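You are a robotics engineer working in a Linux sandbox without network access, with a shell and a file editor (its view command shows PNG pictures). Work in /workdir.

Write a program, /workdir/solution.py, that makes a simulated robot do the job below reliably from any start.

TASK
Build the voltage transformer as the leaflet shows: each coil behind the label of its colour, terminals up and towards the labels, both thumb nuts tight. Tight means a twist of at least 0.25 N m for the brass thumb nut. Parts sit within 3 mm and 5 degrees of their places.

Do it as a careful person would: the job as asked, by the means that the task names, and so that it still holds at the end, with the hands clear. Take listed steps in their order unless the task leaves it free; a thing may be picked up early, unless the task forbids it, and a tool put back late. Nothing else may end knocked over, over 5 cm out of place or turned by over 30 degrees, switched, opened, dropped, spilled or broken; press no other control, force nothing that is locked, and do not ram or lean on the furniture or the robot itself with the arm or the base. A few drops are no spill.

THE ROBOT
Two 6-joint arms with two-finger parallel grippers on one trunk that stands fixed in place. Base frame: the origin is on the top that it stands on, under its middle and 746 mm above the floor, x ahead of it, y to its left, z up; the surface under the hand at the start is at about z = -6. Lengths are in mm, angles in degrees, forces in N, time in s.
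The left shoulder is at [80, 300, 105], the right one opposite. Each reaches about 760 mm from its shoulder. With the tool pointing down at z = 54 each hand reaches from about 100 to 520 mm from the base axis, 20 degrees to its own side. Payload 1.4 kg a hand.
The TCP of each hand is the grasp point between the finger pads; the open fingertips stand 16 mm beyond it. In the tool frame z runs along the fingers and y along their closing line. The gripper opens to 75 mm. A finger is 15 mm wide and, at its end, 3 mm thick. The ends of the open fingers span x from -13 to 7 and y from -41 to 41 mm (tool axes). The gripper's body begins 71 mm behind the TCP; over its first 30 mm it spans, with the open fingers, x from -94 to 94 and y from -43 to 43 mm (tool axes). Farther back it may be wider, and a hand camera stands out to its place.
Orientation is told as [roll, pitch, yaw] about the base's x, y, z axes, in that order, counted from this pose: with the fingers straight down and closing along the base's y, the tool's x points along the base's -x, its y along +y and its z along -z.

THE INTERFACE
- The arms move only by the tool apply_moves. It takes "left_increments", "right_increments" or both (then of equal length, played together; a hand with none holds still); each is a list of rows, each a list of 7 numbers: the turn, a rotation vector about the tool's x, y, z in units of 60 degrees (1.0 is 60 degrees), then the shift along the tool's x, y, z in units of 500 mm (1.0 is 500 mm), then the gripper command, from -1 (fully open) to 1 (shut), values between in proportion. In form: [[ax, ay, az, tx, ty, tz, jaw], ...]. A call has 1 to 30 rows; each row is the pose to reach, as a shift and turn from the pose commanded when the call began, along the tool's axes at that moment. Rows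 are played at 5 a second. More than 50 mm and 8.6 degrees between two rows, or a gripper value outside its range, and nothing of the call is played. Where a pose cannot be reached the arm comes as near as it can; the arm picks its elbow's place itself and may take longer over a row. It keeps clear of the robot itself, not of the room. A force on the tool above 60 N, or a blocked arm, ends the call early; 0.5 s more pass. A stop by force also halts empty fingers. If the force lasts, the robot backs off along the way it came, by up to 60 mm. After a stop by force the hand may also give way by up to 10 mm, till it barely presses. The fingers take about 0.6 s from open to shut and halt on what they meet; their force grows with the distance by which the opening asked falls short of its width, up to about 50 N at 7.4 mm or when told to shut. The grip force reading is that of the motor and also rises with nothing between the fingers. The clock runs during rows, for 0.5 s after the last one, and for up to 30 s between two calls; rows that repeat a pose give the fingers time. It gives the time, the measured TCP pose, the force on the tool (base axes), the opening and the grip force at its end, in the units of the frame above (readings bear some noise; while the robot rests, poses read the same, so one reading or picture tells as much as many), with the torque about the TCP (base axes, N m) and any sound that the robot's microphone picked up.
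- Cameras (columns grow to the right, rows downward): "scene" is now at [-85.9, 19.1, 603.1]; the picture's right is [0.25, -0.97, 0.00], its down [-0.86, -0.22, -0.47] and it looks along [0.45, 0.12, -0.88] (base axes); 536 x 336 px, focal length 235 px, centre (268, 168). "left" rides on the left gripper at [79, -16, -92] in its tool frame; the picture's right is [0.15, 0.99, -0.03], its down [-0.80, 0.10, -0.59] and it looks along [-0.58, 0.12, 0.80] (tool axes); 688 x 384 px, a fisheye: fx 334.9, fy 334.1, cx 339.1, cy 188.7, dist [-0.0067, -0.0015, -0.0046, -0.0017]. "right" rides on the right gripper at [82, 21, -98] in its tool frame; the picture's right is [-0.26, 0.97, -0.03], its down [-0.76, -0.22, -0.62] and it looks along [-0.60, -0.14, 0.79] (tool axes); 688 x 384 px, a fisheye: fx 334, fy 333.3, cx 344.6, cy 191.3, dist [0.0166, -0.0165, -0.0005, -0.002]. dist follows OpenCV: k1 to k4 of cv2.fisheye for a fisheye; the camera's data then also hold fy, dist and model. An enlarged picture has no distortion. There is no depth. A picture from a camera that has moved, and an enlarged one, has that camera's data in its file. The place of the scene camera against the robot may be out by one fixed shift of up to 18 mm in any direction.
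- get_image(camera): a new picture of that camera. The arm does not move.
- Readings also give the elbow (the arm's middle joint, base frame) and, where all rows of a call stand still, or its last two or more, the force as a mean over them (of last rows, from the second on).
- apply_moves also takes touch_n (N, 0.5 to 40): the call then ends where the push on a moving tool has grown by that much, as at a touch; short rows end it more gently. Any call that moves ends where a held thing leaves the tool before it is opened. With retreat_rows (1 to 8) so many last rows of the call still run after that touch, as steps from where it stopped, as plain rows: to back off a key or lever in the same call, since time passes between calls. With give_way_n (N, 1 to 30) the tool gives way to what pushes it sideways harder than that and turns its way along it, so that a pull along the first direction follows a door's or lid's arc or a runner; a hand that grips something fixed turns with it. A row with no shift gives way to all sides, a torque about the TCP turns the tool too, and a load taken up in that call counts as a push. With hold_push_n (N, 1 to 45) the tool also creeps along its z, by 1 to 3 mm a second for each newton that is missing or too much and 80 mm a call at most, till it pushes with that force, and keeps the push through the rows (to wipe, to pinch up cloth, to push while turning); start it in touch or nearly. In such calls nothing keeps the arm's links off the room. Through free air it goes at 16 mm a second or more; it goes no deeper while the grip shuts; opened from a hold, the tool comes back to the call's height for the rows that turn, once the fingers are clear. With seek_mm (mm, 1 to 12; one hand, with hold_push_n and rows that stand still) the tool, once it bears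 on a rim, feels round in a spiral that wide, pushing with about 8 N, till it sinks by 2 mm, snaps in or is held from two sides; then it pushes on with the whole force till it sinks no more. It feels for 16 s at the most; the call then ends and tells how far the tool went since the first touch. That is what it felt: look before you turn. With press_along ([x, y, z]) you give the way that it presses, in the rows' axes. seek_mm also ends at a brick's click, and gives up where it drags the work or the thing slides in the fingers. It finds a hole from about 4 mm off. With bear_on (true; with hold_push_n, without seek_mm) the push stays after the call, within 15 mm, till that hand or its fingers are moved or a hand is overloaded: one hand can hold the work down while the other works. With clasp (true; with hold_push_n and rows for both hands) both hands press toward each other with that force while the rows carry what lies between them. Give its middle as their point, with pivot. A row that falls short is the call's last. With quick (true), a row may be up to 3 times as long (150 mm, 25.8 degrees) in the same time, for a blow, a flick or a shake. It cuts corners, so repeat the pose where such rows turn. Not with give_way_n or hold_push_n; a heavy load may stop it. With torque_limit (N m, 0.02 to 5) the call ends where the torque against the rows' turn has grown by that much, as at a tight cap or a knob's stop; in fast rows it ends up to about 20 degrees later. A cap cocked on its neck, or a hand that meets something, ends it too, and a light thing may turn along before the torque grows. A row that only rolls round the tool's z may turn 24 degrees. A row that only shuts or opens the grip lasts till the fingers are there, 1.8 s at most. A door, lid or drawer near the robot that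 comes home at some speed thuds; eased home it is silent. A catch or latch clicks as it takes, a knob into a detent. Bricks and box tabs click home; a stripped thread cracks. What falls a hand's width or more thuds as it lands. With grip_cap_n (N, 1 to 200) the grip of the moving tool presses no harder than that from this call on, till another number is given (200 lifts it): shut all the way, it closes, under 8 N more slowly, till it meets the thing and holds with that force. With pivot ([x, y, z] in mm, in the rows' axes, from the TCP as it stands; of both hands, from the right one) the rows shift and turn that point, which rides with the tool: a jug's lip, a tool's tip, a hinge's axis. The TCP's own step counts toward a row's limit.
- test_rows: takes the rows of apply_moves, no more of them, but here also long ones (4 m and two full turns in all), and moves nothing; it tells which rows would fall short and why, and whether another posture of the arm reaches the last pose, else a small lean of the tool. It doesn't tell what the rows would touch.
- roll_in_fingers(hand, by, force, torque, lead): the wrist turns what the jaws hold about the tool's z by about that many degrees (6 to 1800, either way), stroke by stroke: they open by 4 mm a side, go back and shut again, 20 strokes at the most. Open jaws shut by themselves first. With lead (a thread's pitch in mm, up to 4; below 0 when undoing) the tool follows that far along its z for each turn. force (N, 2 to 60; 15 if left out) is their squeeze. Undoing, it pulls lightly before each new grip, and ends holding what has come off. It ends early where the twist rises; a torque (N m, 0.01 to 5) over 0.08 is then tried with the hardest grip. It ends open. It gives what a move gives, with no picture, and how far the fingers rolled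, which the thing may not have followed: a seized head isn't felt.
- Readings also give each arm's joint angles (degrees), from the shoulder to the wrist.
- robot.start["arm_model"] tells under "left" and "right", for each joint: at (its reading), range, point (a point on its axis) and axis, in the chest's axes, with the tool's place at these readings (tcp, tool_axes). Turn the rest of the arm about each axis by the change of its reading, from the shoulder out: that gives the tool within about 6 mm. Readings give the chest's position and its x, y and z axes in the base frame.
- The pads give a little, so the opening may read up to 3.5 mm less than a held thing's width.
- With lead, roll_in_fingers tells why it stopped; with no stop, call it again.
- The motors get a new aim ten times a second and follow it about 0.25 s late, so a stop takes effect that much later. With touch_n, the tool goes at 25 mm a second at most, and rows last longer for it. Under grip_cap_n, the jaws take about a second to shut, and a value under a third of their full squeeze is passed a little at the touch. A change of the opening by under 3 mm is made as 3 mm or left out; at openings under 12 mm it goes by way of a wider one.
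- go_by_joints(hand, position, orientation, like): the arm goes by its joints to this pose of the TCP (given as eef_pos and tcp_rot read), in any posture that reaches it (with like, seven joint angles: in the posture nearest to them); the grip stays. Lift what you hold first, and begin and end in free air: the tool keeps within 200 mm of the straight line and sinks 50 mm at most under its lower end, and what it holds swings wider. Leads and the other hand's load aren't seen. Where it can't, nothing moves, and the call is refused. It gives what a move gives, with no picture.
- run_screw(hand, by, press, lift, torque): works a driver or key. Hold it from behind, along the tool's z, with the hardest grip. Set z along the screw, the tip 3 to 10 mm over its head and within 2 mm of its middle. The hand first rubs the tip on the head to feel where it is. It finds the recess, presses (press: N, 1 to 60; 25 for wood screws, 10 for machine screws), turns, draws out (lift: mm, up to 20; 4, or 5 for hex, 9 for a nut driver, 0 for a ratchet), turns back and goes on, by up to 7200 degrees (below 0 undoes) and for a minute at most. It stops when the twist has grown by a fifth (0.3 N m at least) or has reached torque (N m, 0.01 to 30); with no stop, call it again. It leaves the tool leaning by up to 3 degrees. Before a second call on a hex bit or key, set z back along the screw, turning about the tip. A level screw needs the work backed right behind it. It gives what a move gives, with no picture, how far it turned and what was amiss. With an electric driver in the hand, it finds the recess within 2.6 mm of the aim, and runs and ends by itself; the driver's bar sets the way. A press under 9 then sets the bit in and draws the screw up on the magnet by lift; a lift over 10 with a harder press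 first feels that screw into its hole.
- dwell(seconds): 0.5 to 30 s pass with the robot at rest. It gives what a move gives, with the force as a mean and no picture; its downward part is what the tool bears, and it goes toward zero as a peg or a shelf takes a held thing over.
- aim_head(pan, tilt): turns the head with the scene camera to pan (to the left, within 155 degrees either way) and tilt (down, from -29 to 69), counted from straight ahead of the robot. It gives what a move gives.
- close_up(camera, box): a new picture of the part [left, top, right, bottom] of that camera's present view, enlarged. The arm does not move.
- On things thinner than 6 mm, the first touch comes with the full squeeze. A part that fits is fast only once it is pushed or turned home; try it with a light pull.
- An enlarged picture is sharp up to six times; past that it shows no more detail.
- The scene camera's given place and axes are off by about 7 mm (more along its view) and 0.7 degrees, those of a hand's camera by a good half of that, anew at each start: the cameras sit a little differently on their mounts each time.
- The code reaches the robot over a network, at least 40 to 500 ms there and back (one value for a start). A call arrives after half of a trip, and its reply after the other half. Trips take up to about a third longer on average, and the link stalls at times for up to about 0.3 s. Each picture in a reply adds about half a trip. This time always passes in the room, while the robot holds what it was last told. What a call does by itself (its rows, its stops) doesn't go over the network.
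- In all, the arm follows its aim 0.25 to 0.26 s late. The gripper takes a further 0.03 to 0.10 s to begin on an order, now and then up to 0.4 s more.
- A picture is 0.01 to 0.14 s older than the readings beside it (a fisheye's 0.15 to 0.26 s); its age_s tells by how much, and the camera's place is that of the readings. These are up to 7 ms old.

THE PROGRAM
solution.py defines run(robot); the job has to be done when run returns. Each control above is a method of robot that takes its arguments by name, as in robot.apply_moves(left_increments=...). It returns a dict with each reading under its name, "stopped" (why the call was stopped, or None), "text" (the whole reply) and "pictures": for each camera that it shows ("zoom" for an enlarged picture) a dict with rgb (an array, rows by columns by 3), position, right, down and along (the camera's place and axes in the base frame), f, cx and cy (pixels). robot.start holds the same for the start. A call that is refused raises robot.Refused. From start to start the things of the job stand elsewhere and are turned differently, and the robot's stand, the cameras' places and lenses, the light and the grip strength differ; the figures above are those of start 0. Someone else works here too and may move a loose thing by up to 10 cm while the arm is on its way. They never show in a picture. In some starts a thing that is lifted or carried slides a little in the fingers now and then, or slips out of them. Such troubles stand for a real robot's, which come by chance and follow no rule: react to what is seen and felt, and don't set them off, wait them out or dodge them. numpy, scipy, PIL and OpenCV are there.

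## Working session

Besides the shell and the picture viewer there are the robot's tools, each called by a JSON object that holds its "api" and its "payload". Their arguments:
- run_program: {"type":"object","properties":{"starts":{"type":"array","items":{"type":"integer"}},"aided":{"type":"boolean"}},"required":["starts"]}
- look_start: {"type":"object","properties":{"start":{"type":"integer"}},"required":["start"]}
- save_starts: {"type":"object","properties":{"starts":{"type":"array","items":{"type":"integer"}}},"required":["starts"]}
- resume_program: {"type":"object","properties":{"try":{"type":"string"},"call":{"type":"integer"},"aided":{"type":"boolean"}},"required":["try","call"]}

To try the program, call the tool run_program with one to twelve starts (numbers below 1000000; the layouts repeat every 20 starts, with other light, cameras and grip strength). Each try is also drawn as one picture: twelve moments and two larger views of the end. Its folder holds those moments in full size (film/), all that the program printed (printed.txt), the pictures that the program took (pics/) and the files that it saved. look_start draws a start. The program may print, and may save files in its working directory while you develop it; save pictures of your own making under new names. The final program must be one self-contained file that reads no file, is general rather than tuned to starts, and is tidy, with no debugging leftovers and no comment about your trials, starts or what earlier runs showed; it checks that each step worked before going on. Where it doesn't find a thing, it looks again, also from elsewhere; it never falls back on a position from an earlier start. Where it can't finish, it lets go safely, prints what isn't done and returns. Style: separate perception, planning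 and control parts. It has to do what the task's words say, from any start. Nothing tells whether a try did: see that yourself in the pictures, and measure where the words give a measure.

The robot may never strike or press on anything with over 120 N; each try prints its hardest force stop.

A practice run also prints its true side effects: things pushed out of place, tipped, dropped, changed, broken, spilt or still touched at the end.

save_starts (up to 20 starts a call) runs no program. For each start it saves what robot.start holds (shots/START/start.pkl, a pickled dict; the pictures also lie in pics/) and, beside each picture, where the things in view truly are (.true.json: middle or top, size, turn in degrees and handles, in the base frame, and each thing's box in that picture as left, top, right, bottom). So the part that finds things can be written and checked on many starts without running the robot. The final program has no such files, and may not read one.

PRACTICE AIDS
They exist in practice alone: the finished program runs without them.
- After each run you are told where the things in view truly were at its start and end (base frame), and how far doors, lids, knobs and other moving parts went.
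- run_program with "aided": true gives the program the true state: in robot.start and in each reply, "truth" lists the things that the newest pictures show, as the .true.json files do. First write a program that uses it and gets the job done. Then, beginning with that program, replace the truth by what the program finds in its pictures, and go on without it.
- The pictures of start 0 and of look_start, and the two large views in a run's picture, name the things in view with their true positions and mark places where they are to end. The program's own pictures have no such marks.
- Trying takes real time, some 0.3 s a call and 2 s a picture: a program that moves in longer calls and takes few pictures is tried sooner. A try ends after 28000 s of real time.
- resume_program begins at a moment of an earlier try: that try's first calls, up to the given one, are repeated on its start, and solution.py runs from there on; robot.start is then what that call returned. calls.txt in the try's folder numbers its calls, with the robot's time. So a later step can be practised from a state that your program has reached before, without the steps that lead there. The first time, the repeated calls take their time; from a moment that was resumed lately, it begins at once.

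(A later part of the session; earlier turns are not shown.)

```bash
cd /workdir && cat src/c_arm.py src/d_vision.py
```

```text
# ======================================================================================
# The robot's build. Joint angles are counted alike for both arms: base, shoulder, elbow, wrist
# pitch, wrist swing and roll, all zero with the upper arm upright and the tool pointing down.
# ======================================================================================

SIDES = {"left": 1, "right": -1}
DOWN = turn(180 * Y)
UPPER_ARM, FOREARM, WRIST_DROP = 264.0, (245.0, 0.0, 60.0), 74.0
TOOL_OFFSET = np.array([44.0, 0.0, 166.3])
JOINT_LOW = np.array([-148.0, -88.0, -68.0, -178.0, -80.0, -118.0])
JOINT_HIGH = np.array([148.0, 118.0, 85.0, -2.0, 80.0, 118.0])
FULL_OPENING = 75.0
PAD = np.array([(7, 10), (4.5, 16.3), (-6, 16.3), (-18.3, 2.7), (-29.5, -14), (7, -14)])  # x, z


def arm_root(side):
    return np.array([60.0, 300.0 * SIDES[side], 105.0])


def read_joints(reading, side):
    base, shoulder, _, elbow, pitch, swing, roll = reading[side + "_joint angles"]
    sign = SIDES[side]
    return np.array([-sign * base, shoulder, elbow - 90, pitch - 90, sign * (swing - 90), sign * roll])


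def read_tool(reading, side):
    pose = shift(*reading[side + "_eef_pos"])
    pose[:3, :3] = Rotation.from_euler("xyz", reading[side + "_tcp_rot"], degrees=True).as_matrix()
    return pose @ DOWN


def link_poses(joints):
    """The poses of upper arm, forearm, wrist and tool, from the arm's root."""
    upper = turn(joints[0] * Z) @ shift(20) @ turn(joints[1] * Y)
    fore = upper @ shift(z=UPPER_ARM) @ turn(joints[2] * Y)
    wrist = fore @ shift(*FOREARM) @ turn(joints[3] * Y) @ shift(z=-WRIST_DROP)
    tool = wrist @ turn(joints[4] * X) @ turn(joints[5] * Z) @ DOWN @ shift(*TOOL_OFFSET)
    return np.array([upper, fore, wrist, tool])


def solve_joints(tools):
    """The joint angles for tool poses given from the arm's root, whatever their limits."""
    wrist = tools[..., :3, 3] - tools[..., :3, :3] @ TOOL_OFFSET
    base = np.arctan2(wrist[..., 1], wrist[..., 0])
    cos, sin = np.cos(base)[..., None], np.sin(base)[..., None]
    axes = tools[..., :3, :3] * (-1, 1, -1)
    ahead = cos * axes[..., 0, :] + sin * axes[..., 1, :]
    aside = cos * axes[..., 1, :] - sin * axes[..., 0, :]
    lean = np.arctan2(ahead[..., 2], axes[..., 2, 2])
    swing = -np.arcsin(np.clip(aside[..., 2], -1, 1))
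    roll = np.arctan2(aside[..., 0], aside[..., 1])
    out = np.hypot(wrist[..., 0], wrist[..., 1]) - 20 + WRIST_DROP * np.sin(lean)
    up = wrist[..., 2] + WRIST_DROP * np.cos(lean)
    fore = norm(FOREARM)
    bend = np.arccos(np.clip((out ** 2 + up ** 2 - UPPER_ARM ** 2 - fore ** 2)
                             / (2 * UPPER_ARM * fore), -1, 1))
    shoulder = np.arctan2(out, up) - np.arctan2(fore * np.sin(bend), UPPER_ARM + fore * np.cos(bend))
    elbow = bend - math.atan2(FOREARM[0], FOREARM[2])
    return np.degrees(np.stack([base, shoulder, elbow, lean - shoulder - elbow, swing, roll], axis=-1))


def joint_room(joints):
    """How far the joints are from the nearest limit."""
    return np.minimum(joints - JOINT_LOW, JOINT_HIGH - joints).min(axis=-1)


LINK_BODIES = [
    Body([Solid.box(both(36), both(40), (36, UPPER_ARM + 36))], 20),
    Body([Solid.box((-36, 60), both(40), (-36, 92)), Solid.box((0, 278), both(33), (28, 92))], 20),
    Body([Solid.box((-32, 45), both(35), (-32, WRIST_DROP + 32))], 15),
]
ARM_FOOT = Body([Solid.box(both(38), both(102), (-115, -85)), Solid.drum(0, 0, 56, (-85, 36))], 20)
MAST = Body([Solid.drum(0, 0, 62, (-10, 22)), Solid.box(both(26), both(26), (0, 60)),
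             Solid([(x + lean, y, z) for x in both(18) for y in both(18)
                    for lean, z in ((0, 0), (-78, 400))])], 20)


@functools.lru_cache(maxsize=None)
def finger_body(opening):
    """Both fingers, in the tool's frame."""
    slices = [PAD, [(7, -14), (-29.5, -14), (-56, -45), (7, -45)],
              [(7, -45), (-56, -45), (-94, -60), (-94, -71), (7, -71)]]
    return Body([Solid([(x, side * (opening / 2 + back * np.interp(z, (-60, -14, 17), (25, 6.3, 2.8))), z)
                        for x, z in outline for back in (0, 1)])
                 for side in (-1, 1) for outline in slices], 6)


def palm_body(mount):
    """The gripper behind the fingers and the camera at its mount, in the tool's frame."""
    camera = Solid.box(both(13), both(13), (-26, 2)).moved(mount)
    ends = [carry(mount, (0, 0, -18)), np.array([-20, 0, -125])]
    bracket = Solid([end + corner for end in ends for corner in itertools.product(*[both(6)] * 3)])
    return Body([Solid.box((-94, 7), both(56), (-97, -71)), Solid.drum(-44, 0, 32, (-170, -97), 8),
                 Solid.box((-95, -70), both(20), (-128, -97)), camera, bracket], 8)


def fingertip_shape():
    """The outline of the open fingers as the hand's own camera sees it."""
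    shape = Shape(1.2)
    outline = [(-39.1, 0, -28), (-18.3, 0, 2.7), (-6, 0, 16.6), (4.5, 0.3, 16.6), (4.5, 2.8, 16.6),
               (7, 6.3, -13.6), (7, 8.8, -20)]
    for side in (-1, 1):
        points = [(x, side * (FULL_OPENING / 2 + y), z) for x, y, z in outline]
        for start, end in zip(points, points[1:]):
            shape.line(start, end, X, X)
    return shape


# ======================================================================================
# Perception: fitting a shape to the edges in a picture
# ======================================================================================

# Each colour as ranges of log(red / green) and log(blue / green).
COLOURS = {
    "green": ((-3.0, -0.2), (-3.0, -0.08)),
    "red": ((0.62, 4.0), (-0.7, 0.5)),
    "blue": ((-3.0, -0.2), (0.28, 3.0)),
    "buff": ((-0.12, 0.3), (-0.48, -0.08)),
    "brass": ((-0.14, 0.55), (-3.0, -0.42)),
    "brown": ((0.16, 0.7), (-0.75, -0.06)),
    "grey": ((-0.24, 0.16), (-0.14, 0.22)),
    "paper": ((-0.24, 0.2), (-0.3, 0.2)),
}


def has_colour(rgb, *names):
    red, green, blue = np.moveaxis(np.log(rgb + 8), -1, 0)
    return np.any([(reds[0] < red - green) & (red - green < reds[1])
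                   & (blues[0] < blue - green) & (blue - green < blues[1])
                   for reds, blues in map(COLOURS.get, names)], axis=0)


def camera_pose(picture):
    left, _, right = np.linalg.svd(
        np.column_stack([picture["right"], picture["down"], picture["along"]]))
    pose = shift(*picture["position"])
    pose[:3, :3] = left @ right
    return pose


class View:
    """A picture. Points and poses are given in the camera's frame."""

    def __init__(self, picture):
        self.rgb = np.asarray(picture["rgb"], np.float32)
        self.focal = picture["f"]
        self.fisheye = picture["dist"] if picture.get("model") == "fisheye" else None
        self.centre = np.array([picture["cx"], picture["cy"]]) - 0.5
        self.size = np.array(self.rgb.shape[1::-1])
        self.told_pose = camera_pose(picture)
        self.smooth = cv2.GaussianBlur(self.rgb, (0, 0), 0.7)

    def project(self, points):
        if self.fisheye is None:
            return self.focal * points[..., :2] / np.maximum(points[..., 2:], 1.0) + self.centre
        angle = np.arctan2(norm(points[..., :2], axis=-1, keepdims=True), points[..., 2:]).clip(0, 1.4)
        angle *= np.polyval([*self.fisheye[::-1], 1], angle ** 2)
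        return self.focal * angle * unit(points[..., :2]) + self.centre

    def holds(self, pixels, border=2):
        return ((pixels >= border) & (pixels <= self.size - 1 - border)).all(axis=-1)

    @staticmethod
    def sample(image, pixels):
        return cv2.remap(image, pixels.astype(np.float32), None, cv2.INTER_LINEAR,
                         borderMode=cv2.BORDER_REPLICATE)

    def covered(self, screens):
        """The pixels behind the screens, each of which is (body, pose, margin)."""
        mask = np.zeros(self.rgb.shape[:2], np.uint8)
        for body, pose, margin in screens:
            for solid in body.solids:
                points = carry(pose, solid.corners)[:, None] + margin * np.array([X, Y, -X, -Y])
                points = points[points[..., 2] > 10]
                if len(points):
                    cv2.fillConvexPoly(mask, cv2.convexHull(self.project(points).astype(np.int32)), 1)
        return mask

    def edge_field(self, scale):
        """In the shrunk picture: each edge's doubled angle as a vector of length up to one."""
        small = cv2.resize(self.rgb, None, fx=scale, fy=scale, interpolation=cv2.INTER_AREA)
        small = 100 * np.log(cv2.GaussianBlur(small, (0, 0), 0.8) + 60)
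        dx, dy = (cv2.Sobel(small, cv2.CV_32F, *order, scale=0.125) for order in ((1, 0), (0, 1)))
        xx, yy, xy = (dx * dx).sum(axis=2), (dy * dy).sum(axis=2), (dx * dy).sum(axis=2)
        return np.dstack([xx - yy, 2 * xy]) / (xx + yy + 9.0)[..., None]

    def edges_across(self, pixels, normals, reach):
        """Along each normal: the offsets of the colour steps there, and their strengths."""
        offsets = np.arange(-reach - 2, reach + 3)
        spots = pixels[:, None] + offsets[None, :, None] * normals[:, None]
        along = (normals[:, ::-1] * (1, -1))[:, None]
        profile = np.mean([self.sample(self.smooth, spots + k * along) for k in (-3, -1.5, 0, 1.5, 3)],
                          axis=0)
        slope = norm(profile[:, 2:] - profile[:, :-2], axis=2) / 2
        before, here, after = slope[:, :-2], slope[:, 1:-1], slope[:, 2:]
        floor = np.clip(3.5 * np.percentile(slope, 15), 1.2, 3.5)
        peak = (here > before) & (here >= after) & (here > floor)
        peak &= here > 0.3 * cv2.dilate(here, np.ones((1, 7), np.uint8))
        fine = 0.5 * (before - after) / np.minimum(before - 2 * here + after, -1e-6)
        return offsets[2:-2] + np.where(peak, fine, 0.0), np.where(peak, here, 0.0)


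@dataclass
class Fit:
    pose: np.ndarray  # of the thing, in the camera's frame
    information: np.ndarray  # inverse covariance of a twist of that pose, by the picture alone
    support: float  # share of the expected edge points that were found
    count: int  # number of edge points expected


class Tracker:
    """Fits one shape to one view without distortion, in which screens may hide it."""

    def __init__(self, view, shape, screens=()):
        self.view, self.shape, self.screens = view, shape, screens

    def unhidden(self, points):
        free = (points[:, 2] > 20) & self.view.holds(self.view.project(points), 4)
        rays = unit(points)
        for body, pose, margin in self.screens:
            near = free & (norm(np.cross(rays, carry(pose, body.middle)), axis=1)
                           < body.radius + 2 * margin)
            if near.any():
                back = inverse(pose)
                local = carry(back, points[near])
                free[near] = ~np.any([solid.hides(local, back[:3, 3], margin)
                                      for solid in body.solids], axis=0)
        return free

    def expect(self, pose):
        """The pixels of the edge points in sight, their normals, their spread in pixels and how
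        they move along their normals with a twist of the pose."""
        local, directions, blurs = self.shape.seen_from(inverse(pose)[:3, 3])
        keep = self.unhidden(carry(pose, local))
        local, directions, blurs = local[keep], directions[keep] @ pose[:3, :3].T, blurs[keep]
        points = carry(pose, local)
        pixels = self.view.project(points)
        tangents = self.view.project(points + directions) - pixels
        zoom = self.view.focal / points[:, 2]
        normals = unit(tangents)[:, ::-1] * (1, -1)
        pull = np.c_[normals, -(normals * points[:, :2]).sum(axis=1) / points[:, 2]]
        pull = zoom[:, None] * pull @ pose[:3, :3]
        slopes = np.c_[np.radians(np.cross(local, pull)), pull]
        spread = np.hypot(0.4, zoom * np.hypot(0.06, blurs))
        keep = norm(tangents, axis=1) > 0.25 * zoom
        return pixels[keep], normals[keep], spread[keep], slopes[keep]

    def search(self, poses, reach, keep=3):
        """Slides each pose across the picture by up to reach mm; gives the best matches."""
        middle = self.shape.edges[:, :3].mean(axis=0)
        zoom = self.view.focal / carry(poses[0], middle)[2]
        scale = min(1.0, 1 / (0.45 * self.shape.step * zoom))
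        span = math.ceil(reach * zoom * scale)
        edge_field = np.pad(self.view.edge_field(scale), ((span + 1,) * 2, (span + 1,) * 2, (0, 0)))
        found = []
        for pose in poses:
            pixels, normals, _, _ = self.expect(pose)
            if len(pixels) < 12:
                continue
            cells = np.round((pixels + 0.5) * scale - 0.5).astype(int) + 1
            low, high = cells.min(axis=0), cells.max(axis=0) + 1
            pattern = np.zeros((*(high - low)[::-1], 2), np.float32)
            doubled = np.c_[normals[:, 0] ** 2 - normals[:, 1] ** 2, 2 * normals.prod(axis=1)]
            np.add.at(pattern, tuple((cells - low).T[::-1]), doubled)
            window = edge_field[low[1]:high[1] + 2 * span, low[0]:high[0] + 2 * span]
            _, score, _, spot = cv2.minMaxLoc(cv2.matchTemplate(window, pattern, cv2.TM_CCORR))
            slide = (np.array(spot) - span) / scale * carry(pose, middle)[2] / self.view.focal
            found.append((score / (len(pixels) + 10), shift(*slide) @ pose))
        return [pose for _, pose in sorted(found, key=lambda item: -item[0])[:keep]]

    def refine(self, pose, expected, covariance, widths=(2.0, 1.4, 1.0, 0.6, 0.3, 0.15, 0, 0)):
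        """Draws the pose onto the nearest edges, from widths (mm) away, held by what is expected."""
        prior = np.linalg.inv(covariance)
        fit = Fit(pose, np.zeros((6, 6)), 0.0, 0)
        for width in widths:
            pixels, normals, spread, slopes = self.expect(pose)
            if len(pixels) < 12:
                return Fit(pose, np.zeros((6, 6)), 0.0, len(pixels))
            spread = np.hypot(spread, width * self.view.focal / norm(pose[:3, 3]))
            offsets, strengths = self.view.edges_across(
                pixels, normals, int(3 + 2.5 * np.percentile(spread, 80)))
            worth = strengths / (strengths + 6.0)
            away = to_twist(inverse(expected) @ pose)
            change, rows = np.zeros(6), np.arange(len(pixels))
            for _ in range(4):
                misses = (offsets - (slopes @ change)[:, None]) / spread[:, None]
                merit = worth / (1 + misses ** 2 / 4) ** 2
                best = merit.argmax(axis=1)
                weighted = slopes.T * merit[rows, best] / spread ** 2 / 4
                information = weighted @ slopes
                change = np.linalg.solve(information + prior,
                                         weighted @ offsets[rows, best] - prior @ away)
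            pose = pose @ from_twist(change)
            hits = (strengths[rows, best] > 0) & (np.abs(misses[rows, best]) < 2.2)
            fit = Fit(pose, information, hits.mean(), len(pixels))
        return fit

    def colour_share(self, pose, colour):
        """How much of the shape's unhidden area has this colour."""
        points = carry(pose, self.shape.seen_from(inverse(pose)[:3, 3])[0])
        middle = carry(pose, self.shape.edges[:, :3].mean(axis=0))
        points = np.linspace(points, middle * points[:, 2:] / middle[2], 7)[1:4].reshape(-1, 3)
        pixels = self.view.project(points[self.unhidden(points)])
        if not len(pixels):
            return 0.0
        return has_colour(self.view.sample(self.view.smooth, pixels[None]), colour).mean()

    def coloured(self, pose, spots, colours):
        """For each spot of the shape: 1 if it has one of the colours, -1 if not, 0 if hidden."""
        spots = np.array(spots)
        points, eye = carry(pose, spots), inverse(pose)[:3, 3]
        lifted = spots + 1.5 * Z
        seen = self.unhidden(points) & ~np.any([solid.hides(lifted, eye, 0)
                                                for solid in self.shape.solids], axis=0)
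        rgb = self.view.sample(self.view.smooth, self.view.project(points)[None])[0]
        return seen * np.where(has_colour(rgb, *colours), 1, -1)
```

```bash
cd /workdir && cat src/e_world.py src/f_eyes.py
```

```text
# ======================================================================================
# Perception: what is known of the table, the things and the robot's own errors
# ======================================================================================

class Belief:
    """A Kalman filter over named groups of numbers, corrected by measured poses."""

    def __init__(self):
        self.slots, self.mean, self.covariance = {}, np.zeros(0), np.zeros((0, 0))

    def __getitem__(self, name):
        return self.mean[self.slots[name]]

    def reset(self, name, spread, mean=0.0):
        if name not in self.slots:
            self.slots[name] = len(self.mean) + np.arange(len(spread))
            self.mean = np.pad(self.mean, (0, len(spread)))
            self.covariance = np.pad(self.covariance, (0, len(spread)))
        self.fade(name, spread, 0.0)
        self.mean[self.slots[name]] = mean

    def fade(self, name, spread, kept):
        slots = self.slots[name]
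        self.mean[slots] *= kept
        self.covariance[slots] *= kept
        self.covariance[:, slots] *= kept
        self.loosen(name, math.sqrt(1 - kept ** 2) * np.array(spread))

    def loosen(self, name, spread):
        self.covariance[self.slots[name], self.slots[name]] += np.square(spread)

    def slopes(self, predict):
        """How the predicted pose twists with each number."""
        back, step = inverse(predict()), 1e-3
        changes = []
        for slot in range(len(self.mean)):
            self.mean[slot] += step
            changes.append(back @ predict())
            self.mean[slot] -= step
        changes = np.array(changes) / step
        return np.c_[np.degrees(changes[:, (2, 0, 1), (1, 2, 0)]), changes[:, :3, 3]].T

    def doubt(self, predict):
        """The covariance of a twist of the predicted pose."""
        slopes = self.slopes(predict)
        return slopes @ self.covariance @ slopes.T

    def correct(self, predict, measured, noise, gate=60.0):
        """Takes in a measured pose, unless it is too unlikely."""
        slopes, before = self.slopes(predict), self.mean
        weight = np.linalg.inv(slopes @ self.covariance @ slopes.T + noise)
        miss = to_twist(inverse(predict()) @ measured)
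        trace("miss", miss, miss @ weight @ miss)
        if miss @ weight @ miss > gate:
            return False
        gain = self.covariance @ slopes.T @ weight
        for _ in range(3):
            miss = to_twist(inverse(predict()) @ measured)
            self.mean = before + gain @ (miss + slopes @ (self.mean - before))
        kept = np.eye(len(before)) - gain @ slopes
        self.covariance = kept @ self.covariance @ kept.T + gain @ noise @ gain.T
        return True


@dataclass(eq=False)
class Thing:
    kind: Kind
    place: str = None  # "table", "core", "left", "right", or None while that isn't known
    local: np.ndarray = None  # its pose in that place's frame
    tumbled: bool = False  # whether it last lay on another face than its bottom
    last_seen: np.ndarray = None  # its pose when it was lost
    shape: Shape = field(init=False)  # the core's grows with the parts on it

    def __post_init__(self):
        self.shape = self.kind.shape


def weight_on(joints):
    """Roughly how hard the arm's own weight turns each joint."""
    upper, fore, hand = np.radians(np.moveaxis(np.cumsum(joints[..., 1:4], axis=-1), -1, 0))
    swing = np.radians(joints[..., 4])
    wrist = -np.sin(hand) * (0.4 + 0.6 * np.cos(swing))
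    elbow = np.cos(fore - 0.24) + 0.3 * wrist
    return np.stack([0 * swing, elbow + 1.5 * np.sin(upper), elbow, wrist,
                     -np.sin(swing) * np.cos(hand), 0 * swing], axis=-1)


class ArmState:
    """Where an arm truly is, given what its motors read and the errors learnt so far."""

    WANDER = (0.2, 0.25, 0.25, 0.4, 0.35, 0.3)

    def __init__(self, side, belief, start):
        self.side, self.belief = side, belief
        self.told_mount = inverse(read_tool(start, side)) @ camera_pose(start["pictures"][side])
        self.palm = palm_body(self.told_mount)
        belief.reset((side, "root"), (0.5, 0.8, 0.3, 7, 3, 4), (0, -0.7, 0, 0, 0, 2))
        belief.reset((side, "offsets"), (0.8, 0.8, 1.2, 3.0, 2.0, 2.5))
        belief.reset((side, "flex"), [0.5] * 6, 0.4)
        belief.reset((side, "play"), [0.2] * 6, (0.12, 0.3, 0, 0, 0.15, 0))
        belief.reset((side, "wander"), self.WANDER)
        belief.reset((side, "mount"), (0.5, 0.5, 0.5, 3, 3, 6))
        self.motors, self.trailing = read_joints(start, side), 0.0
        self.take(start)

    def take(self, reading):
        motors = solve_joints(shift(*-arm_root(self.side)) @ read_tool(reading, self.side))
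        moved = norm(motors - self.motors)
        if moved > 0.05:
            self.belief.fade((self.side, "wander"), self.WANDER, 0.95 * math.exp(-moved / 60))
        self.trailing = np.clip(self.trailing - (motors[0] - self.motors[0]) / 0.2, -1, 1)
        self.motors = motors
        self.opening = reading[self.side + "_grip_width"]

    def error(self, joints):
        offsets, flex, play, wander = (self.belief[self.side, name]
                                       for name in ("offsets", "flex", "play", "wander"))
        weight = weight_on(joints)
        flank = np.tanh(weight / 0.08)
        flank[..., 0] = self.trailing
        return offsets + flex * weight + play * flank + wander

    def motors_for(self, joints):
        return joints - self.error(joints - self.error(joints - self.error(joints)))

    def joints_for(self, tools):
        return solve_joints(inverse(self.root) @ tools)

    @property
    def root(self):
        return shift(*arm_root(self.side)) @ from_twist(self.belief[self.side, "root"])

    @property
    def joints(self):
        return self.motors + self.error(self.motors)

    @property
    def tool(self):
        return self.root @ link_poses(self.joints)[-1]

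    @property
    def mount(self):
        return self.told_mount @ from_twist(self.belief[self.side, "mount"])

    def bodies(self, joints, opening):
        """Upper arm, forearm, wrist, palm and fingers, each with its pose."""
        poses = self.root @ link_poses(joints)
        return list(zip([*LINK_BODIES, self.palm, finger_body(round(opening))], [*poses, poses[-1]]))


class World:
    """All that is known, in a frame near the base frame in which the table is level."""

    def __init__(self, start):
        self.belief = Belief()
        self.belief.reset("table", [8.0], -5.0)
        self.belief.reset("head", (0.6, 0.6, 0.6, 5, 5, 9))
        self.belief.reset("mast", (7, 7, 7))
        self.told_head = camera_pose(start["pictures"]["scene"])
        self.arms = {side: ArmState(side, self.belief, start) for side in SIDES}
        self.things = [Thing(kind) for kind in (LEAFLET, CORE, RED_COIL, BLUE_COIL, COLLAR, COLLAR,
                                                NUT, NUT, BAR, YOKE)]
        self.leaflet, self.core = self.things[:2]
        self.red_side = 0  # below zero: the red label is at the core's -x end
        self.table_outline = np.array([arm_root(side)[:2] + (x, 0) for side in SIDES for x in both(40)])

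    def take(self, reading):
        for arm in self.arms.values():
            arm.take(reading)

    @property
    def table_height(self):
        return self.belief["table"][0]

    def camera(self, name):
        if name in self.arms:
            return self.arms[name].tool @ self.arms[name].mount
        return shift(*self.belief["mast"]) @ self.told_head @ from_twist(self.belief["head"])

    def on_table(self, x, y, yaw):
        return shift(x, y, self.table_height) @ turn(yaw * Z)

    def frame(self, thing):
        if thing.place == "table":
            return shift(z=self.table_height) @ from_twist(self.belief[thing])
        return self.pose(self.core) if thing.place == "core" else self.arms[thing.place].tool

    def pose(self, thing):
        return self.frame(thing) @ thing.local

    def put(self, thing, place, pose):
        thing.place = place
        thing.local = inverse(self.frame(thing)) @ pose

    def lay(self, thing, pose, spread, flat=True):
        """Notes that the thing lies on the table at about that pose: flat, or propped on something."""
        loose = 0.0 if flat else spread
        self.belief.reset(thing, (loose, loose, spread, spread, spread, loose), (0, 0, 0, *pose[:2, 3], 0))
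        self.put(thing, "table", thing.shape.levelled(pose, self.table_height) if flat else pose)
        thing.tumbled = pose[2, 2] < 0.7

    def lose(self, thing):
        thing.last_seen, thing.place = self.pose(thing), None

    def fasten(self, part):
        """Makes a seated part one with the core."""
        self.core.shape = self.core.shape.joined(part.shape, part.local)
        self.things.remove(part)

    def held_by(self, side):
        return next((thing for thing in self.things if thing.place == side), None)

    def lying(self):
        return [thing for thing in self.things if thing.place == "table"]

    def lost(self):
        return [thing for thing in self.things if not thing.place]

    def widen_table(self, points):
        points = np.vstack([self.table_outline, points])
        self.table_outline = points[ConvexHull(points).vertices]

    def overhang(self, points):
        """How far each point lies outside the table's outline."""
        along = unit(np.roll(self.table_outline, -1, axis=0) - self.table_outline)
        outward = along[:, ::-1] * (1, -1)
        return (points[..., :2] @ outward.T - (self.table_outline * outward).sum(axis=1)).max(axis=-1)

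    def fixtures(self):
        return [(MAST, np.eye(4))] + [(ARM_FOOT, shift(*arm_root(side))) for side in SIDES]


# ======================================================================================
# Perception: finding and following things with the three cameras
# ======================================================================================

class TableMap:
    """The table top as one camera sees it, drawn from above."""

    CELL = 3.0

    def __init__(self, world, camera, views):
        self.world, self.views = world, views
        self.eye = world.camera(camera)
        xs, ys = np.meshgrid(np.arange(-300, 1000, self.CELL), np.arange(-900, 900, self.CELL))
        self.points = np.dstack([xs, ys, np.full(xs.shape, world.table_height)])
        self.pixels = [view.project(carry(inverse(self.eye), self.points)) for view in views]
        self.rgb = self.gather([view.smooth for view in views])
        self.green = has_colour(cv2.blur(self.rgb, (3, 3)), "green")
        solid = cv2.erode(self.green.astype(np.uint8), np.ones((7, 7), np.uint8))
        for outline in cv2.findContours(solid, cv2.RETR_EXTERNAL, cv2.CHAIN_APPROX_SIMPLE)[0]:
            if cv2.contourArea(outline) * self.CELL ** 2 > 8000:
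                corners = cv2.approxPolyDP(cv2.convexHull(outline), 2, True)[:, 0]
                world.widen_table(self.points[corners[:, 1], corners[:, 0], :2])
        self.on_table = world.overhang(self.points) < 10

    def gather(self, images):
        result = np.zeros(self.points.shape[:2] + images[0].shape[2:], images[0].dtype)
        for view, pixels, image in zip(self.views, self.pixels, images):
            inside = view.holds(pixels, -0.6)
            result[inside] = view.sample(image, pixels)[inside]
        return result

    def patches(self, kind, screens, keep=4):
        """The likeliest places of the kind, by patches of its colour and size amid the green."""
        free = (self.gather([1 - view.covered(screens) for view in self.views]) > 0) & self.on_table
        mask = (has_colour(self.rgb, kind.colour) & free).astype(np.uint8)
        size = kind.shape.body.high - kind.shape.body.low
        mask = cv2.morphologyEx(mask, cv2.MORPH_OPEN, np.ones((2, 2), np.uint8))
        grown = cv2.dilate(mask, np.ones((7, 7), np.uint8))
        count, labels, _, middles = cv2.connectedComponentsWithStats(grown)
        area, rim, green = (np.bincount(labels[cells], minlength=count) for cells in
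                            (mask > 0, free & (mask == 0), free & (mask == 0) & self.green))
        share = (area + 1e-3) * self.CELL ** 2 / (size[0] * size[1])
        merit = np.minimum(share, 1.5 / share) * (0.2 + green / (rim + 1))
        places = []
        for label in np.argsort(-merit)[:keep]:
            if merit[label] > 0.1:
                point = self.points[0, 0] + self.CELL * np.r_[middles[label], 0]
                sight = self.eye[:3, 3] - point
                places.append((point + sight * min(0.7 * size[2], 30) / sight[2])[:2])
        return places


def leaflet_places(world, view, eye, screens, keep=3):
    """The likeliest poses of the leaflet: a printed board that is lighter than all around it."""
    shade = np.log(view.smooth.min(axis=2) + 20)
    light = cv2.morphologyEx(shade, cv2.MORPH_CLOSE, np.ones((7, 7)))
    layers = np.dstack([light, cv2.blur(light - shade, (21, 21))])
    layers[view.covered(screens) > 0] = np.nan
    layers = np.pad(layers, ((1, 1), (1, 1), (0, 0)), constant_values=np.nan)
    edges = LEAFLET.shape.edges[::4]
    inward = np.cross(edges[:, 6:9], edges[:, 3:6])
    spots = np.mgrid[0:1000:16, -800:800:16, 0:1].reshape(3, -1).T
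    spots = spots[world.overhang(spots) < 60]
    found = []
    for yaw in range(0, 360, 4):
        pose = inverse(eye) @ world.on_table(0, 0, yaw)
        outer, inner, middle = (view.sample(layers, 1 + view.project(
            carry(pose, edges[:, :3] + depth * inward) + (spots @ eye[:3, :3])[:, None]).clip(-1, view.size))
            for depth in (-18, 18, 80))
        merit = (np.nansum(np.clip((inner - outer)[..., 0] - 0.1, -0.3, 0.4), axis=1)
                 + np.nansum(np.clip(10 * middle[..., 1] - 0.4, -0.3, 0.1), axis=1))
        found.append((merit.max(), world.on_table(*spots[merit.argmax(), :2], yaw)))
    return [pose for _, pose in sorted(found, key=lambda item: -item[0])[:keep]]


class Eyes:
    """Takes pictures and brings the world's knowledge up to date with them."""

    SURE, ENOUGH = 0.75, 0.55  # shares of a shape's edges that have to be found
    PLAY_IN_HAND = (1.0, 3.0, 1.0, 2.0, 0.7, 2.0)  # spreads of a twist in the tool's frame
    PLAY_ON_CORE = (1.5, 1.5, 2.0, 0.8, 0.8, 3.0)  # and in the core's

    def __init__(self, robot, world):
        self.robot, self.world, self.head = robot, world, None
        self.lenses = {name: View(picture) for name, picture in robot.start["pictures"].items()}

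    def aim_head(self, pan, tilt):
        if (pan, tilt) != self.head:
            self.head = pan, tilt
            self.robot.aim_head(pan=float(pan), tilt=float(tilt))
            self.world.take(self.robot.dwell(seconds=0.5))
            self.picture("scene")

    def picture(self, camera, box=None):
        if box is None:
            view = View(self.robot.get_image(camera=camera)["pictures"][camera])
        else:
            box = [int(edge) for edge in box]
            view = View(self.robot.close_up(camera=camera, box=box)["pictures"]["zoom"])
        if camera == "scene":
            self.world.told_head = view.told_pose
        return view

    def close_up(self, camera, points, margin):
        """An enlarged view of points given in the camera's frame, or None if they are out of it."""
        lens = self.lenses[camera]
        points = points[lens.holds(lens.project(points)) & (unit(points)[:, 2] > 0.65)]
        if len(points) < 12:
            return None
        pixels = lens.project(points[:, None] + margin * np.array([X, Y, -X, -Y])).reshape(-1, 2)
        low, high = pixels.min(axis=0), pixels.max(axis=0)
        half = np.maximum(high - low, lens.size / 6) / 2
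        corners = np.clip((low + high) / 2 + [-half, half], 0, lens.size)
        return self.picture(camera, corners.ravel())

    def screens(self, camera, but=None):
        """What may hide a thing from the camera."""
        world = self.world
        screens = [(body, pose, 4.0) for body, pose in world.fixtures()]
        for side, arm in world.arms.items():
            bodies = arm.bodies(arm.joints, arm.opening)
            screens += ([(*bodies[0], 5.0), (*bodies[-1], 1.5)] if side == camera
                        else [(body, pose, 5.0) for body, pose in bodies])
        screens += [(thing.shape.body, world.pose(thing), 6.0 if thing.kind is LEAFLET else 1.0)
                    for thing in world.things if thing.place and thing is not but]
        back = inverse(world.camera(camera))
        return [(body, back @ pose, margin) for body, pose, margin in screens]

    def match(self, tracker, expected, covariance, turns=(np.zeros(3),)):
        """The best fit near the expected pose; turns are rotation vectors to try about it."""
        spread = np.sqrt(np.diag(covariance))
        fits = [tracker.refine(expected, expected, covariance)] if spread[3:].max() < 5 else []
        if not fits or fits[0].support < self.SURE:
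            sight = unit(expected[:3, 3])
            depth = math.sqrt(sight @ expected[:3, :3] @ covariance[3:, 3:] @ expected[:3, :3].T @ sight)
            middle = shift(*tracker.shape.edges[:, :3].mean(axis=0))
            starts = [shift(*(k * depth * sight)) @ expected @ middle @ turn(vector) @ inverse(middle)
                      for k in ((-1.5, 0, 1.5) if depth > 0.015 * norm(expected[:3, 3]) else (0,))
                      for vector in turns]
            fits += [tracker.refine(pose, expected, covariance, (3, 2, 2, 1.4, 1, 0.6, 0.3, 0.15, 0, 0))
                     for pose in tracker.search(starts, 4 + 3 * spread[3:].max())]
        return max(fits, key=lambda fit: fit.support, default=Fit(expected, np.zeros((6, 6)), 0.0, 0))

    def believe(self, predict, fit, roughness=1.0):
        floor = roughness * np.repeat([0.15, 0.1 + norm(fit.pose[:3, 3]) / 800], 3)
        noise = 2 * np.linalg.inv(fit.information + 1e-4 * np.eye(6)) + np.diag(floor ** 2)
        return self.world.belief.correct(predict, fit.pose, noise)

    def seen_by(self, camera, thing):
        return lambda: inverse(self.world.camera(camera)) @ self.world.pose(thing)

    def measure_mount(self, side):
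        """Learns how the hand's camera sits, from its view of the open fingers."""
        arm, shape = self.world.arms[side], fingertip_shape()

        def predict():
            return inverse(arm.mount)

        view = self.close_up(side, carry(predict(), shape.edges[:, :3]), 12)
        fit = self.match(Tracker(view, shape), predict(), self.world.belief.doubt(predict))
        return fit.support > 0.65 and self.believe(predict, fit)

    def in_sight(self, thing, camera):
        """The thing's edge points that the camera should see, in its frame."""
        pose = self.seen_by(camera, thing)()
        edges = carry(pose, thing.shape.seen_from(inverse(pose)[:3, 3])[0])
        tracker = Tracker(self.lenses[camera], thing.shape, self.screens(camera, thing))
        return edges[tracker.unhidden(edges) & (unit(edges)[:, 2] > 0.65)]

    def follow(self, thing, camera, view=None):
        """Measures a thing that stands on the table. None: hidden; False: not where it was."""
        edges = self.in_sight(thing, camera)
        if len(edges) < 40:
            return None
        predict = self.seen_by(camera, thing)
        covariance = self.world.belief.doubt(predict) + np.diag([0.3, 0.3, 0.3, 1, 1, 1])
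        spread = np.sqrt(np.diag(covariance))
        view = view or self.close_up(camera, edges, 6 + 3 * spread[3:].max())
        tracker = Tracker(view, thing.shape, self.screens(camera, thing))
        yaws = spread[2] * np.array([-1.5, 0, 1.5] if spread[2] > 1.2 else [0])
        fit = self.match(tracker, predict(), covariance, np.outer(yaws, Z))
        trace("follow", thing, camera, view, fit, tracker.screens, predict())
        if fit.count < 35:
            return None
        if fit.support < self.ENOUGH or not self.believe(predict, fit):
            return False
        if thing.kind is CORE:
            red, blue = (tracker.coloured(fit.pose, LABEL_SPOTS, [colour]) for colour in ("red", "blue"))
            self.world.red_side += np.sign(np.array(LABEL_SPOTS)[:, 0]) @ (red - blue)
        return True

    def inspect(self, part, camera, view=None, play=1.0):
        """Measures a part in a hand or on the core. None: hidden; False: not there."""
        edges = self.in_sight(part, camera)
        if len(edges) < 25:
            return None
        spread = play * np.array(self.PLAY_ON_CORE if part.place == "core" else self.PLAY_IN_HAND)
        axes = np.kron(np.eye(2), part.local[:3, :3].T)
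        loosest = spread[:3].argmax()
        turns = np.outer(spread[loosest] * np.arange(-4, 5), axes[:3, loosest])
        tracker = Tracker(view or self.close_up(camera, edges, 12), part.shape, self.screens(camera, part))
        expected = self.seen_by(camera, part)()
        fit = self.match(tracker, expected, axes @ np.diag(spread ** 2) @ axes.T, turns)
        trace("inspect", part, camera, tracker.view, fit, tracker.screens, expected)
        if fit.support < self.ENOUGH or fit.count < 20:
            return False
        self.world.put(part, part.place, self.world.camera(camera) @ fit.pose)
        return True

    def compare(self, part, camera):
        """Measures the core and a part on it or over it in one picture."""
        core = self.world.core
        view = self.close_up(camera, np.vstack([self.in_sight(thing, camera) for thing in (part, core)]), 8)
        if view is None:
            return None
        self.follow(core, camera, view)
        return self.inspect(part, camera, view)

    def right_way_round(self, tracker, kind, pose, up):
        """Of the poses with the same outline, the one that the marks bear out, or None."""
        ways = [pose @ turn(yaw * Z) for yaw in np.arange(0, 360, 360 / kind.lookalikes)]
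        if up @ pose[:3, 2] < 0.7:
            ways += [way @ shift(z=COIL_HEIGHT) @ turn(180 * X) for way in ways]
        votes = [tracker.coloured(way, kind.marks, kind.mark_colours).mean() for way in ways]
        trace("votes", votes)
        return ways[np.argmax(votes)] if max(votes) >= sorted(votes)[-2] + 0.5 else None

    def identify(self, thing, camera, guesses, reach, flat=True):
        """Looks closely for a thing at about the guessed poses."""
        world, kind, eye = self.world, thing.kind, self.world.camera(camera)
        guesses = [inverse(eye) @ pose for pose in guesses]
        view = self.close_up(camera, np.vstack([carry(pose, thing.shape.body.points[::7]) for pose in guesses]), reach)
        if view is None:
            return False
        tracker = Tracker(view, thing.shape, self.screens(camera, thing))
        covariance = np.diag([1, 1, 10, 30, 30, 15] if flat else [10, 10, 10, 30, 30, 30]) ** 2.0
        widths = max(1.0, thing.shape.step / 3) * np.array([3, 3, 2, 2, 1.4, 1, 0.6, 0.3, 0.15, 0, 0])
        fits = []
        for pose in tracker.search(guesses, reach, 4 if flat else 14):
            pose[:3, 3] *= 1 + (world.table_height - thing.shape.bottom(eye @ pose)) / (eye[2, :3] @ pose[:3, 3])
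            fits.append(tracker.refine(pose, pose, covariance, widths))
        fit = max(fits, key=lambda fit: (fit.support - 0.5) * fit.count, default=None)
        if fit is None:
            return False
        trace("identify", thing, camera, view, fit, tracker.screens, fit.pose)
        whole = len(thing.shape.seen_from(inverse(fit.pose)[:3, 3])[0])
        if (fit.support < kind.clarity or fit.support * fit.count < (0.2 if kind is LEAFLET else 0.4) * whole
                or tracker.colour_share(fit.pose, kind.colour) < 0.25):
            return False
        if kind.marks:
            pose = self.right_way_round(tracker, kind, fit.pose, eye[2, :3])
            if pose is None:
                return False
            fit = tracker.refine(pose, pose, covariance)
        pose = eye @ fit.pose
        if not flat:
            off = to_twist(inverse(pose) @ thing.shape.levelled(pose, world.table_height))
            flat = norm(off[:3]) < 4 and norm(off[3:]) < 2 + norm(fit.pose[:3, 3]) / 60
            trace("lies", kind.name, flat, off, pose[2, :3])
        world.lay(thing, pose, 30.0, flat)
        if not self.believe(self.seen_by(camera, thing), fit, 12 if kind is LEAFLET else 1):
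            world.lose(thing)
        return thing.place is not None

    def identify_at(self, thing, camera, place, fallen):
        """Looks closely for a thing at a place on the table: upright, or lying anyhow if fallen."""
        kind, radius = thing.kind, thing.shape.body.radius
        poses = [turn(yaw * Z) for yaw in np.arange(0, 360 / kind.lookalikes, 360 / radius)]
        if fallen:
            poses += [turn(yaw * Z) @ rest for rest in kind.rests[1:3] for yaw in np.arange(0, 360, 360 / radius)]
            poses += [turn(15 * axis) @ pose for pose in poses for axis in (X, Y, -X, -Y)]
        guesses = [self.world.on_table(*place, 0) @ shift(z=-thing.shape.bottom(pose)) @ pose for pose in poses]
        return self.identify(thing, camera, guesses, 10 + 0.4 * radius, not fallen)

    def search(self, camera, fallen=False):
        """Looks for all lost things in the camera's present view."""
        world = self.world
        whole = self.picture(camera)
        half = whole.size // 2
        views = [whole] if camera in SIDES else [self.picture(camera, [*(half * at), *(half * at + half)])
                                                 for at in itertools.product((0, 1), repeat=2)]
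        table = TableMap(world, camera, views)
        for thing in world.lost():
            screens = self.screens(camera)
            if thing.kind is LEAFLET:
                self.identify(thing, camera, leaflet_places(world, whole, table.eye, screens), 25)
            elif thing.kind is not YOKE or world.core.place:
                for place in table.patches(thing.kind, screens):
                    if self.identify_at(thing, camera, place, fallen and thing is not world.core):
                        break

    def blind_spots(self, thing, count=6):
        """Where a hand's camera should look for a lost thing: where it was, then where the head can't see."""
        world = self.world
        known = [world.pose(other)[:3, 3] for other in world.lying()] or [300 * X]
        start = np.mean(known, axis=0) if thing.last_seen is None else thing.last_seen[:3, 3]
        start = np.r_[start[:2], world.table_height + 15]
        spots = np.mgrid[-100:820:30, -660:661:30, 0:1].reshape(3, -1).T + start * Z
        tracker = Tracker(self.lenses["scene"], None, self.screens("scene"))
        spots = spots[~tracker.unhidden(carry(inverse(world.camera("scene")), spots))]
        spots = np.vstack([start, spots[free_radius(world, thing, spots[:, :2]) > 8]])
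        return spread_out(spots, -norm(spots - start, axis=1), 130, count)
```

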